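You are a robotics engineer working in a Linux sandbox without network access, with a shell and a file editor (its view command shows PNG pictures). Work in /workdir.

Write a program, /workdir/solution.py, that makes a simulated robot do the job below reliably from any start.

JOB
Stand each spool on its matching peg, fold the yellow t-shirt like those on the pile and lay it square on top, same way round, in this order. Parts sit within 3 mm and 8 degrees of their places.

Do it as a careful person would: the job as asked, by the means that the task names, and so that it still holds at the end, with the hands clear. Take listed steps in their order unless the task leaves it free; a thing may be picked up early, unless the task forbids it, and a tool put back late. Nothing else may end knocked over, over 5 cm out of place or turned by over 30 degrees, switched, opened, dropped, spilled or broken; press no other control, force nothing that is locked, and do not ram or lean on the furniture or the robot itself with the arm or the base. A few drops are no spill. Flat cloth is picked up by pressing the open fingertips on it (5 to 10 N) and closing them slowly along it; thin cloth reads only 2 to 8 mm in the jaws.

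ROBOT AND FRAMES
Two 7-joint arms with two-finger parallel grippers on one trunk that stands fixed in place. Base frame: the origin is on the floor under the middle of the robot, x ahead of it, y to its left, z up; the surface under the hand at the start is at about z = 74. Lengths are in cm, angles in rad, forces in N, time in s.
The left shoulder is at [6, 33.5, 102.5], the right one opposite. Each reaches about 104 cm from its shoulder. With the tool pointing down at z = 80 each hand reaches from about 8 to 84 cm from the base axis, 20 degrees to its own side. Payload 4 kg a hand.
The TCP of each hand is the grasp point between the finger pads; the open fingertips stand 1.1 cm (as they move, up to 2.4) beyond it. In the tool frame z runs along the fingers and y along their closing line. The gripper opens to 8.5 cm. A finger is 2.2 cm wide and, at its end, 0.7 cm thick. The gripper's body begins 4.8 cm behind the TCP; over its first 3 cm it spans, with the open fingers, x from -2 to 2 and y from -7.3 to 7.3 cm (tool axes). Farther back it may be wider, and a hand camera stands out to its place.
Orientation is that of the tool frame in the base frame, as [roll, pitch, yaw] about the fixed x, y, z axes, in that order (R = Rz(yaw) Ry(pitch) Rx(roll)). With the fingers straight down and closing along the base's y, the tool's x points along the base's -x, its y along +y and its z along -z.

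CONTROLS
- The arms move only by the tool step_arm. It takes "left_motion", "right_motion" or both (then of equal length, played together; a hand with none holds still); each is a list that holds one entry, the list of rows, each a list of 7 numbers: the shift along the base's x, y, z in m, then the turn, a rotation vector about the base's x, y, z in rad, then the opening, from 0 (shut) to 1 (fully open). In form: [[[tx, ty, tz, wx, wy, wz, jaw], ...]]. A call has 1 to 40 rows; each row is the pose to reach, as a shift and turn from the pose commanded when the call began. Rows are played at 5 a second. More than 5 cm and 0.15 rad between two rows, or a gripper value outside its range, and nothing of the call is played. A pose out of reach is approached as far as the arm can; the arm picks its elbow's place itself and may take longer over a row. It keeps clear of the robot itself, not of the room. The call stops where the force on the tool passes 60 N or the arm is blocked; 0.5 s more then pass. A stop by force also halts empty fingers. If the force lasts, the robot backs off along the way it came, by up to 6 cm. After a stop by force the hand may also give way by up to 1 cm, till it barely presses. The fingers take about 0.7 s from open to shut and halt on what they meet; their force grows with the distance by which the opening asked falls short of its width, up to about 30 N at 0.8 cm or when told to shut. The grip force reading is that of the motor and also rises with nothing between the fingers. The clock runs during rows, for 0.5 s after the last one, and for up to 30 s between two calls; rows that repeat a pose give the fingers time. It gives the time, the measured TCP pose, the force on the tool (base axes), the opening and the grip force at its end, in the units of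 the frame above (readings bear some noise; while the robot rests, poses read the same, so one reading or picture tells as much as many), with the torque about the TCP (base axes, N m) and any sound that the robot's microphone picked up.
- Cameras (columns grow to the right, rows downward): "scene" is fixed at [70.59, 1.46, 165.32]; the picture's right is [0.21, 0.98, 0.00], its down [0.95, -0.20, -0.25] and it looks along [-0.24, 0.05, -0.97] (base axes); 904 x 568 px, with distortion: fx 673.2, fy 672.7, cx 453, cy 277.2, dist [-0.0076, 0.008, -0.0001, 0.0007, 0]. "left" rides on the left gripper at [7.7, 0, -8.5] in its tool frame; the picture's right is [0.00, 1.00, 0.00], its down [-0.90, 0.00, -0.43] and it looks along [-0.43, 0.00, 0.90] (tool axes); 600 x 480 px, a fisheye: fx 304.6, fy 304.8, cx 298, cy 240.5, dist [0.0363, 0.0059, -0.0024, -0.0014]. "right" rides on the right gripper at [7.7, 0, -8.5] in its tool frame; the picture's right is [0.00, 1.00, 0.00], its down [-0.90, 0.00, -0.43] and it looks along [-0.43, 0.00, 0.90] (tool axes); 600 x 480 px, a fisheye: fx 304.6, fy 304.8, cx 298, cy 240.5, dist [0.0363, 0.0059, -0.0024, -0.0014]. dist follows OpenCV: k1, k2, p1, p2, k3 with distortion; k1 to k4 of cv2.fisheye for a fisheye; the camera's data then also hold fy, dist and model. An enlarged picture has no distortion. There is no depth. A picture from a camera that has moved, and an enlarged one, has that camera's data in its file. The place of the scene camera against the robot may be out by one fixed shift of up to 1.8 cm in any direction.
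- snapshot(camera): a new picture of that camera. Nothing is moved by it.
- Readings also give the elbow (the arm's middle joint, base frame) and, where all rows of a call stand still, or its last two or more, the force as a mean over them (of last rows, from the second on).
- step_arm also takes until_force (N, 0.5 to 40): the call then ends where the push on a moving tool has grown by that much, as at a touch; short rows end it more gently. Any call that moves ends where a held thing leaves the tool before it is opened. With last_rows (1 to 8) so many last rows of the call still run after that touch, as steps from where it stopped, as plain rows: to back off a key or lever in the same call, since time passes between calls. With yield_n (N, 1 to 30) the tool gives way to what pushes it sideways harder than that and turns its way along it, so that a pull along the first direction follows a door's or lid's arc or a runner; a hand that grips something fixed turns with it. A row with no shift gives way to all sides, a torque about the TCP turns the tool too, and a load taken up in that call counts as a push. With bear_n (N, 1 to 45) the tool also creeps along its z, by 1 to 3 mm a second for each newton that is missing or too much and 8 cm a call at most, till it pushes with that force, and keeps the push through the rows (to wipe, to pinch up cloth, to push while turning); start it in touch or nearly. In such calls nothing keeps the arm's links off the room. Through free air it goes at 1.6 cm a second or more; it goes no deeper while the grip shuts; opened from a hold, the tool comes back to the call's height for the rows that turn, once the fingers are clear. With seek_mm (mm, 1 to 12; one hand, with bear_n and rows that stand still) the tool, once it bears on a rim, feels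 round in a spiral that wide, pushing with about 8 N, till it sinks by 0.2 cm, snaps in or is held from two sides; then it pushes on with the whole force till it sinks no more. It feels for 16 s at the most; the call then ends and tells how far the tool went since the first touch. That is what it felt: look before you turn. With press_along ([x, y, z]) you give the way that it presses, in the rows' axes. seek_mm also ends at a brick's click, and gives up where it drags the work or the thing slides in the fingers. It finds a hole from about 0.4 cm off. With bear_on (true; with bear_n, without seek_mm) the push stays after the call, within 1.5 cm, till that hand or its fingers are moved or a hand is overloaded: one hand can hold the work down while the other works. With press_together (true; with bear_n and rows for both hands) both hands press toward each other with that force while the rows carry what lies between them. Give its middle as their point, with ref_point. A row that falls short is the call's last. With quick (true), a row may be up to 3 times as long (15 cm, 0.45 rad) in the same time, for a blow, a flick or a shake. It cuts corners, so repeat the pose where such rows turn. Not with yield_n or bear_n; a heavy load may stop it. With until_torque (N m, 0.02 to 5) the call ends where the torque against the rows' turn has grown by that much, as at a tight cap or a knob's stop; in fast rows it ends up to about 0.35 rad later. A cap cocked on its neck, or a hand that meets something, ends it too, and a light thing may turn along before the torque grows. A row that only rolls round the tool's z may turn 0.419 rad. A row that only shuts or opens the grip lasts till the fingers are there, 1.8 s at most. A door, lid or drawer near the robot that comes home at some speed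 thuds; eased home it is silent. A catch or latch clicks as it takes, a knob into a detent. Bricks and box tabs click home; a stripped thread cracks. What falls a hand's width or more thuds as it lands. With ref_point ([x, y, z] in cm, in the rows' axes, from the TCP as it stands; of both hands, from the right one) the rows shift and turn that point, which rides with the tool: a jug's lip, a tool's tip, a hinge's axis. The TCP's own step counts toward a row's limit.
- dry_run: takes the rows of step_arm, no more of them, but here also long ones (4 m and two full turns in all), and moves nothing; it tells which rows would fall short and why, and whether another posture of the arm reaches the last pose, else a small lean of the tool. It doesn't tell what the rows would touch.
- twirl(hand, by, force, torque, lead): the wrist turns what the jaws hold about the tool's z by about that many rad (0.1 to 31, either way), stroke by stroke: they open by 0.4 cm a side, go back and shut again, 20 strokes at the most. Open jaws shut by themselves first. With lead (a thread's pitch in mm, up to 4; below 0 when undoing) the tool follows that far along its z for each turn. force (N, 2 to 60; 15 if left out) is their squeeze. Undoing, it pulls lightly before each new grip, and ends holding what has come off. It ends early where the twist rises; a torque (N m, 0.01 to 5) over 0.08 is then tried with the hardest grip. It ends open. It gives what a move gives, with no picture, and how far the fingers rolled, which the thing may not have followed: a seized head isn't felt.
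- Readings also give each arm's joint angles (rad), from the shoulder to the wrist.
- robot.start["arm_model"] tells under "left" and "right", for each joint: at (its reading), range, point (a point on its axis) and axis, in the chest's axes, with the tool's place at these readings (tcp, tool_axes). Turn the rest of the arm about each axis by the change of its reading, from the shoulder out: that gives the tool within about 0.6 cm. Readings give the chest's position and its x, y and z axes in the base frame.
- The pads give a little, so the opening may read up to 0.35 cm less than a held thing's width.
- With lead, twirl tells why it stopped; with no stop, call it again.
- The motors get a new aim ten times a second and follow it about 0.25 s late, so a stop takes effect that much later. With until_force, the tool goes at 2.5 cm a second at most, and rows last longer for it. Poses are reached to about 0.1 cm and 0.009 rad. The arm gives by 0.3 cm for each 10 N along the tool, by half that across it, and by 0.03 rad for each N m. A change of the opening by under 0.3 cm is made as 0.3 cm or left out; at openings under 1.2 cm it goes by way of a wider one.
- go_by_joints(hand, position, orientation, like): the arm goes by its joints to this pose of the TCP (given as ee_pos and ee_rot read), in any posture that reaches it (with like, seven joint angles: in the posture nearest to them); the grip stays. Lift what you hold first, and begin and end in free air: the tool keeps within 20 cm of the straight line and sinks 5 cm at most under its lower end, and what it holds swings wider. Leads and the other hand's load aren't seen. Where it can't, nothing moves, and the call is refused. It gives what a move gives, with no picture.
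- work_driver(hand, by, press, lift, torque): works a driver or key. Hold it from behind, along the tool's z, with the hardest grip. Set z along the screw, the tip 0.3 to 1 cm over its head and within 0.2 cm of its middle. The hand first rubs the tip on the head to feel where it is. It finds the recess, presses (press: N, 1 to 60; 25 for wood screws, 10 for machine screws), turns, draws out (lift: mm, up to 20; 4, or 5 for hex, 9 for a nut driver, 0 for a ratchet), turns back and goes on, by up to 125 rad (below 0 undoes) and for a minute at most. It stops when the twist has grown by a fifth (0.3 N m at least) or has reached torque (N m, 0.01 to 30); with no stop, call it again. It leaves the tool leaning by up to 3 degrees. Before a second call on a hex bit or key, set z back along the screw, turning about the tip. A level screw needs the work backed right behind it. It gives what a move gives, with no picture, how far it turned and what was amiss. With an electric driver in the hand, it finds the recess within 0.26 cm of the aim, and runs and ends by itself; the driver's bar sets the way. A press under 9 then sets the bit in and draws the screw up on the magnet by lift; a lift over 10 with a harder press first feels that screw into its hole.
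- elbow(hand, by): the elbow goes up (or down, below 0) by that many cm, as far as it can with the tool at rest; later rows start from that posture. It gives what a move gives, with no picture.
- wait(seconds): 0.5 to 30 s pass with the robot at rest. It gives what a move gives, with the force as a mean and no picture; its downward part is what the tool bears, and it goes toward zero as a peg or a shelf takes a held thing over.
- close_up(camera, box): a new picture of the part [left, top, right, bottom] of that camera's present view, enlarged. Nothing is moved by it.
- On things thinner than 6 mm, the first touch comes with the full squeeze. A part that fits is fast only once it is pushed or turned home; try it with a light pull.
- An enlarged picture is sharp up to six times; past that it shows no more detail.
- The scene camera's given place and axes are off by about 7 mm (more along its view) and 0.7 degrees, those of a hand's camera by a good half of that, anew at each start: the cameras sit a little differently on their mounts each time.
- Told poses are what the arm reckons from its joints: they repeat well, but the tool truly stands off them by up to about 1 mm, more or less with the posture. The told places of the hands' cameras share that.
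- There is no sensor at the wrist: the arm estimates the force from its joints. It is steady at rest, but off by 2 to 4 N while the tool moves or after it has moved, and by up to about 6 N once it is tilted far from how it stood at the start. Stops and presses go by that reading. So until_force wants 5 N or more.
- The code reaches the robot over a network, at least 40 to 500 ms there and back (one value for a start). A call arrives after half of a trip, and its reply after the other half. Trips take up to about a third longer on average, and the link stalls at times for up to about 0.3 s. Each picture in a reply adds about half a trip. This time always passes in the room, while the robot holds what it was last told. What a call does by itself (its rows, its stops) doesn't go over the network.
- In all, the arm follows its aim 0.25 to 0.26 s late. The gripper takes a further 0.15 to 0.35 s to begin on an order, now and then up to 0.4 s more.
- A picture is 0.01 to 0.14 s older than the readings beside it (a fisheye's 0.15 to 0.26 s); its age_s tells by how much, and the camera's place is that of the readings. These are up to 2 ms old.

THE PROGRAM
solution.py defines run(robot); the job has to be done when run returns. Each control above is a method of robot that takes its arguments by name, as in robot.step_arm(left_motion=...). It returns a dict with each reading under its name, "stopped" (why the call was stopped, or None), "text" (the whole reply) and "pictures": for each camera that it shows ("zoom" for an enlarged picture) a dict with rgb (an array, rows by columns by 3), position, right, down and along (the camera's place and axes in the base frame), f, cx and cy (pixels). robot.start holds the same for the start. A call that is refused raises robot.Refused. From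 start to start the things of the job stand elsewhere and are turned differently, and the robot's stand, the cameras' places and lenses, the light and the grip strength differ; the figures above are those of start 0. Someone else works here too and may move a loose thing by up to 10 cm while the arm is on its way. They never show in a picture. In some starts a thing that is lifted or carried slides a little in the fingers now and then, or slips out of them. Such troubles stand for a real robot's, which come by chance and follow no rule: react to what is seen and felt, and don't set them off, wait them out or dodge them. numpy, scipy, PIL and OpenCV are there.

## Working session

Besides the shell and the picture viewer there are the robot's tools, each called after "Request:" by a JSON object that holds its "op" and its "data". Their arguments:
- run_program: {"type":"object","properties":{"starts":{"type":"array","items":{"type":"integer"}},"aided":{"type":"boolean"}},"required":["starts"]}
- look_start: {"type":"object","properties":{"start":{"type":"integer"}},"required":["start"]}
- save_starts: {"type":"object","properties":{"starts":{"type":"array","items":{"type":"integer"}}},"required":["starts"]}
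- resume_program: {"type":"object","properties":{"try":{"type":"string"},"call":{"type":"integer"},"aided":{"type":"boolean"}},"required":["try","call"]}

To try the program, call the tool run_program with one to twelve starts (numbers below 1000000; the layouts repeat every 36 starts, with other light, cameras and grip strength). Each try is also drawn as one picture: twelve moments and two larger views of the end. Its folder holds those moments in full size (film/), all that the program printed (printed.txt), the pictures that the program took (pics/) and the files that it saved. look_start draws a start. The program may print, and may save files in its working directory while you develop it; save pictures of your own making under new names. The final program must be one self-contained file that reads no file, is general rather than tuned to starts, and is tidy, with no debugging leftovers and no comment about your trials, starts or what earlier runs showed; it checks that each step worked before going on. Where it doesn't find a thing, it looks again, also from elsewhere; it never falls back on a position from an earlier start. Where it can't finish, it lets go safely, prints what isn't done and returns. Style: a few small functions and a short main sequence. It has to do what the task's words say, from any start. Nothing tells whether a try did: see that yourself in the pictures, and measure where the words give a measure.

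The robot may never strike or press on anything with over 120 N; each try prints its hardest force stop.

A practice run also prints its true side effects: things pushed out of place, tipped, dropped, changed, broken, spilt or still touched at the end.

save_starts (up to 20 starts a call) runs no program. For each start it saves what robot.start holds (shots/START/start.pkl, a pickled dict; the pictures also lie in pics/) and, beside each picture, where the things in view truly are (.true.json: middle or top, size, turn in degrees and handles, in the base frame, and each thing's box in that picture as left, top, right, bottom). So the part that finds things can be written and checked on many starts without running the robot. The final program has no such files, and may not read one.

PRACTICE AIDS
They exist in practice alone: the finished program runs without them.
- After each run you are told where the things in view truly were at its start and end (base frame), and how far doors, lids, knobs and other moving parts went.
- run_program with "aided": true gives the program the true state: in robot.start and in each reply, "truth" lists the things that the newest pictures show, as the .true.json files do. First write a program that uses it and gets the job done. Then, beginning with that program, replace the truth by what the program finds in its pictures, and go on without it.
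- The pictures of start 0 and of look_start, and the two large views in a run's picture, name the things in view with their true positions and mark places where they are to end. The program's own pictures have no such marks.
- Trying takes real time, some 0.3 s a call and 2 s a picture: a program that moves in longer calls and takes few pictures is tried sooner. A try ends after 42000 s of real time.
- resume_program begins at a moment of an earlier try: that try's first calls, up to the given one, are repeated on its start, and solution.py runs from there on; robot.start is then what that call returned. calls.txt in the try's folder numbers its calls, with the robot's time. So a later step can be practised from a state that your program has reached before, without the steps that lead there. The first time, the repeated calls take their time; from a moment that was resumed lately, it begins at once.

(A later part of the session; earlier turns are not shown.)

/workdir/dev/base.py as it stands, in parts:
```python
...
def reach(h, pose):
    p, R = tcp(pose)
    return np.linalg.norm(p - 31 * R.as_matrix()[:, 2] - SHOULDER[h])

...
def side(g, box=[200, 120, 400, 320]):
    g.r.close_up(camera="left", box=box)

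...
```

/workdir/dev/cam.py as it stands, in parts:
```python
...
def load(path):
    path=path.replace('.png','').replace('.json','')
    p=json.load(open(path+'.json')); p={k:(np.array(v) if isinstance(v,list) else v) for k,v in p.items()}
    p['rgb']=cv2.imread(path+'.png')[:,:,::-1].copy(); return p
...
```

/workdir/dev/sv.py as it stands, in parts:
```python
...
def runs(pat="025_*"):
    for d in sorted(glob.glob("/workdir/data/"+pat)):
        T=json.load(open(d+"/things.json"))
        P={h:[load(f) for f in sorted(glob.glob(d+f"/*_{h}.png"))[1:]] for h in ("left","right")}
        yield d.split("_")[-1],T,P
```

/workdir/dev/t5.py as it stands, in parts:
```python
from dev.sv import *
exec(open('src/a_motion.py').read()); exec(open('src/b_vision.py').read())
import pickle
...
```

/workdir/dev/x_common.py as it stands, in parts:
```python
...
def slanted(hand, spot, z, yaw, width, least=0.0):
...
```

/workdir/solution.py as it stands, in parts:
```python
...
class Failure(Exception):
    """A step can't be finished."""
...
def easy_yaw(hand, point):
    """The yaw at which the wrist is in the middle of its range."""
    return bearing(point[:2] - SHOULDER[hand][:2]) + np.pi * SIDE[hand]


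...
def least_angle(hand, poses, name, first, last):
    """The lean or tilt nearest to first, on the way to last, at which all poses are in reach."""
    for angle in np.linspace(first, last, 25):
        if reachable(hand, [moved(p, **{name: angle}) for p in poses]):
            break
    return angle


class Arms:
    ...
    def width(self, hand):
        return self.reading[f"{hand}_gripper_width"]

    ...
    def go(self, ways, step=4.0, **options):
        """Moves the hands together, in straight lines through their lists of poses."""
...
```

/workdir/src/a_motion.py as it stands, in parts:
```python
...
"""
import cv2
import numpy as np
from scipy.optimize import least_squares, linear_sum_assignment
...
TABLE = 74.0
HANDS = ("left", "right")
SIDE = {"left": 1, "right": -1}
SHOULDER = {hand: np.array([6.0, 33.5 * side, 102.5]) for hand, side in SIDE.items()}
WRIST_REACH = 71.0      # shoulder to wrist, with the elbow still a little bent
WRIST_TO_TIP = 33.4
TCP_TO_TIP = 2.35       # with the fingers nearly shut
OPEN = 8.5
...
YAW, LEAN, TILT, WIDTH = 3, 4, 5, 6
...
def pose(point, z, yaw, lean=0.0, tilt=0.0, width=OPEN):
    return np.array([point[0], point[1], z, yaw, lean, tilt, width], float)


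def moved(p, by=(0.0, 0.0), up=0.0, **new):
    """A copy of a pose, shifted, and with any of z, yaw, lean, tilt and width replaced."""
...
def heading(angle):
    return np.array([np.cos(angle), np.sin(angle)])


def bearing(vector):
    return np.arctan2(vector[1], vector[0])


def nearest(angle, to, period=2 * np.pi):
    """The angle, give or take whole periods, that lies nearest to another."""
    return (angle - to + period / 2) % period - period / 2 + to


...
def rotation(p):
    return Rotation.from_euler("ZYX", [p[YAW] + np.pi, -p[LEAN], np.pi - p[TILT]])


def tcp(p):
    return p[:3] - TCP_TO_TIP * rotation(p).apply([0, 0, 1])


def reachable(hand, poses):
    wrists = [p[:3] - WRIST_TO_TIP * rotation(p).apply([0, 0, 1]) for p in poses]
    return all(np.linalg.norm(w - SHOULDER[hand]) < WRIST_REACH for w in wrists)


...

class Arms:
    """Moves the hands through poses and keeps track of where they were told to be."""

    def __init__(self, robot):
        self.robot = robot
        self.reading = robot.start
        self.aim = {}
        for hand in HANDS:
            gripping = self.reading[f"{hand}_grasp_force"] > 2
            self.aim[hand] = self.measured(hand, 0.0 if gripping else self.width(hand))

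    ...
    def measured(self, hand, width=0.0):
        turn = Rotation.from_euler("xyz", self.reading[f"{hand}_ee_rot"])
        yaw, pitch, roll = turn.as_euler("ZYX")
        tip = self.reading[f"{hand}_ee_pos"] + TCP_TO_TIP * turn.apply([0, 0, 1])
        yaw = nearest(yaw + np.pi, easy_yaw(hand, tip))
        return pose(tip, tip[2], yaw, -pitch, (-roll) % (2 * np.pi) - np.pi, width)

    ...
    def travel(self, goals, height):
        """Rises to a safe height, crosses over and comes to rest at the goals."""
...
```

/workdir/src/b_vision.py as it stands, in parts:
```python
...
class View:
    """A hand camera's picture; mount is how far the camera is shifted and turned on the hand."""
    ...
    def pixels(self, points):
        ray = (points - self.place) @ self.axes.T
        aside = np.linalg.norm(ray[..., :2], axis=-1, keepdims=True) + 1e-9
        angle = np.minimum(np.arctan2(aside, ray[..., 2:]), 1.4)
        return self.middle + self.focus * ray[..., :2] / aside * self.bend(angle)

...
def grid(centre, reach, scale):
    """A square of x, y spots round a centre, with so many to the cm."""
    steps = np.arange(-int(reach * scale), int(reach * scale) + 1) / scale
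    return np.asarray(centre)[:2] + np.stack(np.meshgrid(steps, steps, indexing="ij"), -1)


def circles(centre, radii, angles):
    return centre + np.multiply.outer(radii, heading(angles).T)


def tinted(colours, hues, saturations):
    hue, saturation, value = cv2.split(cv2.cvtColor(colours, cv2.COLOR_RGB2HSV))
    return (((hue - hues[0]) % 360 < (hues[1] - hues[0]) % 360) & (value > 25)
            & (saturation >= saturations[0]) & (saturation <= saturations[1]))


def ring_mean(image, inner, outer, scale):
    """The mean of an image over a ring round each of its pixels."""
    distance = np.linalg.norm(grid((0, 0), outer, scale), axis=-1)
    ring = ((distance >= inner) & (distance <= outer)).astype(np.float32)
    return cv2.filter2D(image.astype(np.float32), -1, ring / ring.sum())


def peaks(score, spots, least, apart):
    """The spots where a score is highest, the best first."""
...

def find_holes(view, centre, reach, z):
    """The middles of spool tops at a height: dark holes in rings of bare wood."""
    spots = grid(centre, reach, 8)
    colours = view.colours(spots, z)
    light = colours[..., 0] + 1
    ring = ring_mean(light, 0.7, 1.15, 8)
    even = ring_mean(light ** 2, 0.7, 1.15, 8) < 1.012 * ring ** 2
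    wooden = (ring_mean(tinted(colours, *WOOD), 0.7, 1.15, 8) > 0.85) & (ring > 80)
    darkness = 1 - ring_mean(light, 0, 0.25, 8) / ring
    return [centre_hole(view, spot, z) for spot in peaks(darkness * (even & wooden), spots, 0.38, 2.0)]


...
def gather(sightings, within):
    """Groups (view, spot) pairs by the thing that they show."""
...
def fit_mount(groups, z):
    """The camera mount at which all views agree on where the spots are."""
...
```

```bash
cd /workdir; python3 - <<'EOF'
s=open('src/a_motion.py').read()
s=s.replace('''import cv2
import numpy''','''from collections import namedtuple

import cv2
import numpy''')
s=s.replace('''WRIST_REACH = 71.0      # shoulder to wrist, with the elbow still a little bent
''','''WRIST_REACH = 28.0, 71.0    # shoulder to wrist, with the elbow short of its limits
HOME_JOINTS = [-0.2, 0.35, -0.4, 1.55, 0.15, 1.3, -0.3]
''').replace("TCP_TO_TIP = 2.35       #","TCP_TO_TIP = 2.35           #")
s=s.replace('''    return all(np.linalg.norm(w - SHOULDER[hand]) < WRIST_REACH for w in wrists)''','''    return all(WRIST_REACH[0] < np.linalg.norm(w - SHOULDER[hand]) < WRIST_REACH[1] for w in wrists)''')
s=s.replace('''class Arms:''','''def slanted(hand, p, least=0.0):
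    """A pose with the fingers swung away from the shoulder, just so far that it is in reach."""
    away = heading(bearing(p[:2] - SHOULDER[hand][:2]) - p[YAW])
    for angle in np.arange(least, 1.0, 0.02):
        swing = np.sin(angle) * away
        q = moved(p, lean=np.arctan2(-swing[0], np.cos(angle)), tilt=np.arcsin(swing[1]))
        if reachable(hand, [q]):
            break
    return q


def parked(hand):
    return pose((44, 44 * SIDE[hand]), 102, np.pi * SIDE[hand])


class Arms:''')
s=s.replace('''        self.aim = {}
''','''        self.mount = {hand: np.zeros(6) for hand in HANDS}
        self.aim = {}
''')
s+='''
    def home(self, hand):
        """Parks an arm in the posture that leaves its wrist room to turn both ways."""
        goal = parked(hand)
        self.reading = self.robot.go_by_joints(hand=hand, position=tcp(goal).tolist(), like=HOME_JOINTS,
                                               orientation=rotation(goal).as_euler("xyz").tolist())
        self.aim[hand] = self.measured(hand, OPEN)

    def look(self, hand, where=None):
        if where is not None:
            self.travel({hand: where}, 90)
        return View(self.robot.snapshot(camera=hand)["pictures"][hand], self.mount[hand])
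'''
open('src/a_motion.py','w').write(s)

s=open('src/b_vision.py').read()
a=s.index("WOOD = "); 
vis=s[:a].rstrip()+"\n"
vis=vis.replace('''def ring_mean(''','''def tint(colours):
    """Hue and saturation as a point in the colour circle."""
    hue, saturation, _ = cv2.split(cv2.cvtColor(colours, cv2.COLOR_RGB2HSV))
    return saturation[..., None] * np.stack([np.cos(np.radians(hue)), np.sin(np.radians(hue))], -1)


def typical_tint(samples):
    """The tint of most of the samples, leaving out black ones: fingers, or off the picture."""
    colours = np.concatenate([sample.reshape(-1, 1, 3) for sample in samples])
    lit = colours.max(-1) >= min(30, colours.max())
    return np.median(tint(colours)[lit], axis=0)


def ring_mean(''')
open('src/b_vision.py','w').write(vis)
open('src/c_spools.py','w').write('''

# ---------------------------------------------------------------- finding the spools

WOOD = (18, 54), (0.25, 0.74)       # hues and saturations
BOARD = TABLE + 1.6
SPOOL_HEIGHT = 4.0
PEG_PITCH = 4.6
SPOOL_AREA = np.array([62.0, 12.0])     # in front of the left arm

Spool = namedtuple("Spool", "spot top tint")


'''+s[s.index("def find_holes"):]+'''

def survey(arms, hand, centre, z=100):
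    """Views of an area from four sides."""
    yaws = SIDE[hand] * np.array([0.3, 1.6, 3.1, 4.5])
    return [arms.look(hand, slanted(hand, pose(centre - 5 * heading(yaw), z, yaw))) for yaw in yaws]


def sight_holes(views, z):
    sightings = [(view, spot) for view in views for spot in find_holes(view, SPOOL_AREA, 34, z)]
    return [group for group in gather(sightings, 2.4) if len(group) > 1]


def calibrate(arms, hand, centre):
    """Finds how a hand's camera sits on its mount from the standing spools."""
    views = survey(arms, hand, centre)
    groups = sight_holes(views, TABLE + SPOOL_HEIGHT)
    if groups:
        arms.mount[hand] = fit_mount(groups, TABLE + SPOOL_HEIGHT)
    return [View(view.picture, arms.mount[hand]) for view in views]


def find_spools(views):
    spools, guess = [], BOARD + SPOOL_HEIGHT - 0.8
    for group in sight_holes(views, guess):
        def spots(z):
            return np.array([view.spot(view.pixels(np.append(spot, guess)), z) for view, spot in group])

        top = min(np.arange(guess - 1.2, guess + 4, 0.1), key=lambda z: spots(z).var(0).sum())
        spot = spots(top).mean(0)
        spools.append(Spool(spot, top, thread_tint([view for view in views], spot, top)))
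    return spools


def thread_tint(views, spot, top):
    """The thread shows in the views that look at a spool from well to its side."""
    def slope(view):
        return np.linalg.norm(view.place[:2] - spot) / (view.place[2] - top)

    samples = []
    for view in views:
        if slope(view) >= min(0.35, max(map(slope, views))):
            facing = bearing(view.place[:2] - spot) + np.linspace(-0.6, 0.6, 7)
            heights = top - np.linspace(1.6, 3.0, 6)[:, None]
            samples.append(view.colours(circles(spot, np.full(6, 1.25), facing), heights))
    return typical_tint(samples)


def find_pegs(views, about):
    """The five pegs in their order along the holder, which points about that way."""
    spots = grid(SPOOL_AREA, 36, 4)
    wood = np.mean([tinted(view.colours(spots, BOARD), *WOOD) for view in views], 0).astype(np.float32)
    best, pegs = 0.25, None
    for angle in about + np.radians(np.arange(-90, 90, 2)):
        along, across = (np.abs(grid((0, 0), 14, 4) @ heading(angle + turn)) for turn in (0, np.pi / 2))
        from_peg = np.hypot(nearest(along, 0, PEG_PITCH), across)
        board = (along < 11.8) & (across < 2.6)
        bare, discs = board & (from_peg > 2.05), board & (from_peg > 0.9) & (from_peg < 1.9)
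        around = (along < 13.7) & (across < 4.5) & ((along > 12.4) | (across > 3.2))
        score = cv2.filter2D(wood, -1, bare / bare.sum() - discs / discs.sum() / 2 - around / around.sum())
        if score.max() > best:
            best, centre = score.max(), spots[np.unravel_index(score.argmax(), score.shape)]
            pegs = centre + np.outer(np.arange(-2, 3), PEG_PITCH * heading(angle))
    return pegs


def disc_tint(views, peg):
    return typical_tint([view.colours(circles(peg, [1.0, 1.3], np.arange(24) * np.pi / 12), BOARD) for view in views])


def centre_disc(view, peg, wanted):
    """The exact middle of the coloured disc round a peg, or None if it isn't there."""
    spots = grid(peg, 4.5, 25)
    tints = tint(view.colours(spots, BOARD))
    wood = 0.54 * heading(np.radians(34))
    off, off_wood = np.linalg.norm(tints - wanted, axis=-1), np.linalg.norm(tints - wood, axis=-1)
    alike = np.clip(0.5 + (off_wood - off) / np.linalg.norm(wanted - wood), 0, 1) * (off < 0.3)
    score = ring_mean(alike, 1.6, 1.95, 25) - ring_mean(alike, 1.95, 2.3, 25)
    found = peaks(score * (np.linalg.norm(spots - peg, axis=-1) < 2), spots, 0.4, 5)
    return found[0] if found else None
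''')
EOF
cat > dev/t6.py <<'EOF'
from dev.sv import *
for f in "a_motion b_vision c_spools".split(): exec(open(f'src/{f}.py').read())
import pickle,time
M=pickle.load(open('dev/mounts.pkl','rb'))
np.set_printoptions(precision=2,suppress=True,linewidth=200)
ims=[]
for n,T,P in runs():
    t0=time.time()
    H=np.array(T["spool holder"]["centre"][:2]); tr=np.array([T[c+" spool"]["centre"][:2] for c in NAMES])
    views=[View(p,M[n,"left"]) for p in P["left"]]
    pegs=find_pegs(views,0); tints=np.array([disc_tint(views,p) for p in pegs])
    sp=find_spools(views)
    D=np.array([[np.linalg.norm(s.tint-t) for s in sp] for t in tints]); r,c=linear_sum_assignment(D)
    cd=np.array([centre_disc(views[0],p,t) for p,t in zip(pegs,tints)])
    print(n,(pegs[[0,4]]-H-[[-9.2,0],[9.2,0]]).ravel(),"ok" if all(np.linalg.norm(sp[j].spot-tr[i])<1 for i,j in zip(r,c)) else "WRONG",D[r,c],np.array([s.top for s in sp]),np.diff(cd,axis=0).ravel(),"%.1f"%(time.time()-t0))
    if n=="start13":
        im=views[0].colours(grid(cd[2],12,30),75.6)[...,::-1].astype(np.uint8).copy()
        for q in cd: cv2.circle(im,tuple(int(v) for v in ((q-cd[2]+12)*30)[::-1]),int(1.95*30),(255,0,255),1)
        cv2.imwrite("dev/o.jpg",cv2.resize(im[:,240:480].transpose(1,0,2),None,fx=2,fy=2))
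EOF
dev/py dev/t6.py
```

```text
start11 [-0.   -0.25  0.   -0.25] ok [0.35 0.25 0.05 0.04 0.29] [78.  77.8 78.  77.8 78. ] [4.56 0.   4.44 0.04 4.76 0.04 4.6  0.12] 1.7
start12 [-0.   -0.25  0.   -0.25] ok [0.08 0.18 0.04 0.12 0.45] [77.9 77.8 77.9 77.9 78. ] [ 4.56  0.    4.52 -0.04  4.64  0.04  4.68  0.04] 1.6
start13 [-0.  0.  0.  0.] ok [0.01 0.25 0.22 0.05 0.11] [78.1 78.1 78.  78.1 77.9] [ 4.6  -0.04  4.72  0.    4.68  0.04  4.68  0.  ] 1.3
start14 [-0.  0.  0.  0.] ok [0.05 0.15 0.06 0.04 0.64] [78.1 78.1 78.1 78.1 78. ] [ 4.64  0.    4.52 -0.04  4.8   0.08  4.76  0.04] 1.2
start16 [-0.  0.  0.  0.] ok [0.14 0.11 0.06 0.03 0.06] [78.  77.9 78.  77.9 78.1] [ 4.6   0.    4.56 -0.08  4.68  0.08  4.76  0.  ] 1.1
start17 [-0.  0.  0.  0.] ok [0.13 0.12 0.01 0.12 0.04] [77.9 78.  78.3 78.  78. ] [4.64 0.04 4.6  0.04 4.72 0.04 4.72 0.04] 1.2
start20 [ 0.25 -0.25  0.25 -0.25] ok [0.37 0.2  0.17 0.05 0.6 ] [78.1 78.  77.9 77.8 78.3] [ 4.52 -0.04  4.48 -0.08  4.72  0.08  4.64  0.08] 1.1
start22 [-0.   -0.25  0.   -0.25] ok [0.04 0.06 1.1  0.01 0.16] [78.  78.1 78.  78.  78.1] [ 4.56  0.04  4.64  0.12  4.6  -0.04  4.64  0.12] 1.1
start26 [-0.  0.  0.  0.] ok [0.04 0.05 0.03 0.07 0.59] [77.9 77.9 78.  77.9 78.1] [ 4.56 -0.04  4.48 -0.08  4.68  0.12  4.68  0.  ] 1.1
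start31 [-0.  0.  0.  0.] ok [0.43 0.05 0.06 0.11 0.16] [78.1 77.9 78.1 78.1 78.2] [4.6  0.   4.6  0.04 4.72 0.04 4.68 0.  ] 1.1
start39 [-0.25 -0.25 -0.25 -0.25] ok [0.13 0.24 0.05 0.25 0.09] [77.8 77.8 77.7 78.  77.9] [ 4.56  0.    4.72  0.24  4.44 -0.12  4.72  0.16] 1.1
start9 [-0.  0.  0.  0.] ok [0.07 0.02 0.05 0.05 0.09] [77.8 77.9 77.9 77.9 77.9] [ 4.6   0.    4.64  0.12  4.6  -0.08  4.68  0.12] 1.1
```

View /workdir/dev/o.jpg

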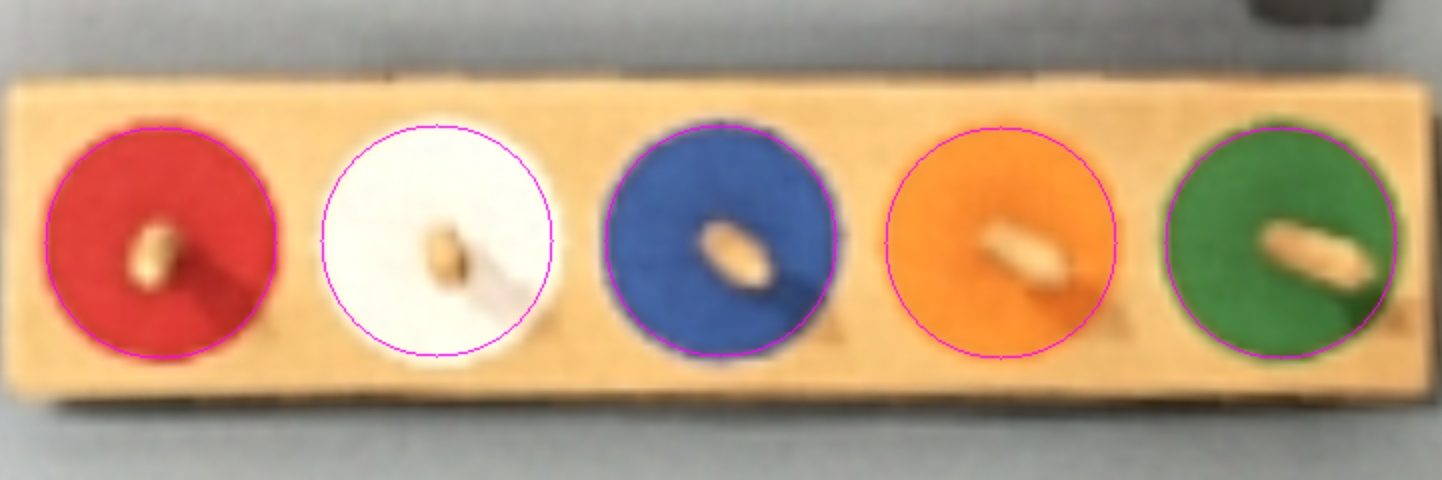

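```bash
cd /workdir; python3 - <<'EOF'
s=open('src/c_spools.py').read()
a=s.index("def centre_disc")
s=s[:a]+'''def centre_disc(view, peg, wanted):
    """The exact middle of the coloured disc round a peg, or None if it isn't there."""
    spots = grid(peg, 4.5, 10)
    alike = np.linalg.norm(tint(view.colours(spots, BOARD)) - wanted, axis=-1) < 0.16
    score = ring_mean(alike, 1.0, 2.05, 10) - ring_mean(alike, 2.05, 2.4, 10)
    found = peaks(score * (np.linalg.norm(spots - peg, axis=-1) < 2), spots, 0.4, 5)
    if not found:
        return None
    middle, angles = found[0], np.arange(48) * np.pi / 24
    for radii in (np.arange(1.6, 2.5, 0.01), np.arange(1.75, 2.35, 0.01)):
        rays = circles(middle, radii, angles)
        colours = view.colours(rays, BOARD)
        change = np.linalg.norm(colours[14:] - colours[:-14], axis=-1)
        edge = rays[change.argmax(0) + 7, np.arange(len(angles))]
        middle = least_squares(lambda fit: np.linalg.norm(edge - fit[:2], axis=1) - fit[2], [*middle, 2.05],
                               loss="cauchy", f_scale=0.03).x[:2]
    return middle


# ---------------------------------------------------------------- placing the spools

GRIP_DEPTH = 3.1        # of the fingertips under a spool's top
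CARRY = BOARD + 2 * SPOOL_HEIGHT - GRIP_DEPTH + 1.5


def holding(spot, top, yaw, lean, width=0.0):
    """The pose whose pads lie on the sides of a spool with that top."""
    return pose(spot - 2.4 * np.tan(lean) * heading(yaw), top - GRIP_DEPTH, yaw, lean, 0, width)


def peg_yaw(pegs):
    """The yaw at which the jaws close across the holder."""
    return nearest(bearing(pegs[-1] - pegs[0]), np.pi, np.pi)


def choose_grip(spool, peg, spools, pegs):
    """The yaw and lean that are in reach and leave the fingers most room beside a spool."""
    obstacles = [(other.spot, 1.5) for other in spools if other is not spool]
    obstacles += [(spot, 2.4) for spot in np.linspace(pegs[0], pegs[-1], 9)]
    options = []
    for turn in np.linspace(-1.6, 1.6, 17):
        yaw = easy_yaw("left", spool.spot) + turn
        poses = [holding(spool.spot, top, yaw, 0) for top in (spool.top, CARRY + GRIP_DEPTH)]
        poses.append(pose(peg, CARRY, peg_yaw(pegs)))
        lean = least_angle("left", poses, "lean", 0.2, 0.65)
        fingers = spool.spot + np.outer([-2.9, 2.9], heading(yaw + np.pi / 2))
        room = min(np.linalg.norm(fingers - spot, axis=1).min() - radius for spot, radius in obstacles)
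        in_reach = reachable("left", [moved(p, lean=lean) for p in poses])
        options.append((in_reach, min(room, 2.6) - 0.2 * abs(turn) - lean, yaw, lean))
    return max(options)[2:]


def holds_spool(arms):
    return 2.4 < arms.width("left") < 3.4


def pick_spool(arms, spool, yaw, lean):
    """Looks once more from just above a spool and lifts it; returns where it stood, or None."""
    hover = moved(holding(spool.spot, spool.top, yaw, lean, 4.6), z=CARRY)
    if not arms.travel({"left": hover}, CARRY):
        return None
    spots = find_holes(arms.look("left"), spool.spot, 1.6, spool.top)
    if not spots:
        return None
    grip = holding(spots[0], spool.top, yaw, lean, 4.6)
    arms.go({"left": [moved(grip, z=CARRY - 1)]})
    if not arms.go({"left": [grip]}, step=1, until_force=9):
        return None
    arms.go({"left": [moved(grip, width=0)]})
    if holds_spool(arms) and arms.go({"left": [moved(grip, z=CARRY, width=0)]}, step=2) and holds_spool(arms):
        return spots[0]
    return None


def seat_spool(arms, peg, wanted, yaw, lean):
    """Lines the held spool's hole up with a peg and lowers it; tells whether it went home."""
    top = CARRY + GRIP_DEPTH
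    short = peg + 5 * heading(yaw)
    if not arms.go({"left": [holding(short, top, yaw, lean)]}, step=3) or not holds_spool(arms):
        return False
    view = arms.look("left")
    holes, peg = find_holes(view, short, 1.6, top), centre_disc(view, peg, wanted)
    if not holes or peg is None:
        return False
    seat = moved(arms.measured("left"), peg - holes[0], z=BOARD + SPOOL_HEIGHT - GRIP_DEPTH, yaw=yaw, lean=lean, tilt=0)
    DEBUG("hole off", holes[0] - short, "peg", peg)
    arms.go({"left": [moved(seat, z=CARRY), moved(seat, up=3.9)]}, step=2)
    arms.go({"left": [moved(seat, up=-0.2)]}, step=0.5, until_force=7)
    DEBUG("seat", arms.measured("left")[2] - seat[2], arms.reading["stopped"], arms.width("left"))
    return holds_spool(arms) and arms.measured("left")[2] < seat[2] + 1.4


def let_go(arms):
    here = moved(arms.aim["left"], width=4.6)
    arms.go({"left": [here]})
    arms.go({"left": [moved(here, z=max(here[2], CARRY))]}, step=2)


def set_down(arms, spot, yaw, lean):
    """Stands a held spool on the table, so that it can be taken afresh."""
    down = holding(spot, TABLE + SPOOL_HEIGHT, yaw, lean)
    arms.go({"left": [moved(arms.aim["left"], z=CARRY), moved(down, z=CARRY)]}, step=3)
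    arms.go({"left": [moved(down, up=-0.2)]}, step=0.5, until_force=7)


def place_spool(arms, spool, k, spools, pegs, tints):
    yaw, lean = choose_grip(spool, pegs[k], spools, pegs)
    stood = pick_spool(arms, spool, yaw, lean)
    DEBUG("pick", k, spool.spot, stood, yaw, lean, arms.width("left"))
    seated = stood is not None and seat_spool(arms, pegs[k], tints[k], peg_yaw(pegs), lean)
    if stood is not None and not seated and holds_spool(arms):
        set_down(arms, stood, yaw, lean)
    let_go(arms)
    return seated


def match_spools(spools, tints):
    """Each peg's number with the spool of its colour."""
    unlike = np.array([[np.linalg.norm(spool.tint - wanted) for spool in spools] for wanted in tints])
    pairs = zip(*linear_sum_assignment(unlike.reshape(len(tints), -1)))
    DEBUG("match", [round(unlike[k, j], 2) for k, j in zip(*linear_sum_assignment(unlike.reshape(len(tints), -1)))], [round(s.top, 1) for s in spools])
    return {k: spools[j] for k, j in pairs}


def on_peg(spool, peg):
    return np.linalg.norm(spool.spot - peg) < 0.9 and abs(spool.top - BOARD - SPOOL_HEIGHT) < 0.7


def stand_spools(arms, views):
    """Puts the spools on their pegs until a survey shows them all there; returns the pegs."""
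    axis, tints = 0.0, None
    for attempt in range(10):
        pegs = find_pegs(views, axis)
        if pegs is not None:
            axis = bearing(pegs[-1] - pegs[0])
            tints = tints or [disc_tint(views, peg) for peg in pegs]
            spools = find_spools(views)
            matched = match_spools(spools, tints)
            loose = [k for k, spool in matched.items() if not on_peg(spool, pegs[k])]
            if len(matched) == len(pegs) and not loose:
                return pegs
            if not loose:
                DEBUG("MISSING"); break
            for k in loose[::-1]:
                if not place_spool(arms, matched[k], k, spools, pegs, tints):
                    DEBUG("FAILED", k)
                    break
                spools = [spool for spool in spools if spool is not matched[k]]
        views = survey(arms, "left", SPOOL_AREA + 3 * (attempt % 3) * heading(2.0 * attempt))
    raise Failure("not all spools are on their pegs")
'''
s=s.replace("thread_tint([view for view in views], spot, top)","thread_tint(views, spot, top)")
open('src/c_spools.py','w').write(s)
s=open('src/z_debug.py').read()
s+='''
def DEBUG(*a):
    print(*[np.round(x, 2).tolist() if isinstance(x, (float, np.ndarray, np.floating)) else [float(round(v, 2)) for v in x] if isinstance(x, list) and x and isinstance(x[0], (float, np.floating)) else x for x in a], flush=True)
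'''
open('src/z_debug.py','w').write(s)
EOF
cat > dev/mk.sh <<'EOF'
#!/bin/bash
cd /workdir; cat src/[a-y]_*.py src/z_debug.py dev/x.py > solution.py; python3 -c "import ast;ast.parse(open('solution.py').read())"
EOF
cat > dev/x.py <<'EOF'
def run(robot):
    arms = Arms(robot)
    for hand in HANDS:
        arms.home(hand)
    arms.look("right", pose((54, -45), 104, -np.pi, .35))
    views = calibrate(arms, "left", SPOOL_AREA)
    DEBUG("mount", arms.mount["left"][:3], np.degrees(arms.mount["left"][3:]))
    try:
        stand_spools(arms, views); print("DONE")
    except Failure as e:
        print(e)
EOF
dev/mk.sh; dev/py dev/t6.py 2>&1 | cut -d']' -f4 | head -12
```

```text
 [4.57 0.03 4.58 0.03 4.57 0.04 4.57 0.03
 [4.58 0.02 4.6  0.01 4.57 0.   4.6  0.01
 [ 4.67 -0.02  4.66 -0.02  4.68  0.01  4.68 -0.01
 [ 4.62 -0.01  4.66  0.01  4.62  0.02  4.65 -0.02
 [ 4.62 -0.02  4.57  0.01  4.62  0.02  4.62  0.  
 [4.65 0.05 4.64 0.03 4.65 0.04 4.65 0.03
 [ 4.56  0.02  4.56 -0.03  4.57  0.03  4.58 -0.01
 [4.6  0.02 4.6  0.05 4.59 0.02 4.61 0.06
 [ 4.56 -0.01  4.58 -0.02  4.56  0.    4.59  0.01
 [ 4.67  0.    4.64  0.04  4.62 -0.    4.64  0.02
 [ 4.58 -0.    4.57  0.05  4.59  0.05  4.6   0.01
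 [ 4.57  0.    4.62 -0.01  4.58  0.01  4.63  0.03
```

```bash
cd /workdir; cat >> src/z_debug.py <<'EOF'

THINGS, NOW = {}, {}
def spy(robot):
    import json
    snapshot = robot.snapshot
    def wrapped(**k):
        r = snapshot(**k)
        NOW.clear(); NOW.update({t["name"]: t for t in r.get("truth", [])})
        for n, t in NOW.items(): THINGS.setdefault(n, t)
        json.dump(THINGS, open("things.json", "w"))
        return r
    robot.snapshot = wrapped
EOF
sed -i 's/^    arms = Arms(robot)/    spy(robot); arms = Arms(robot)/' dev/x.py; dev/mk.sh
```

```text
(no output)
```

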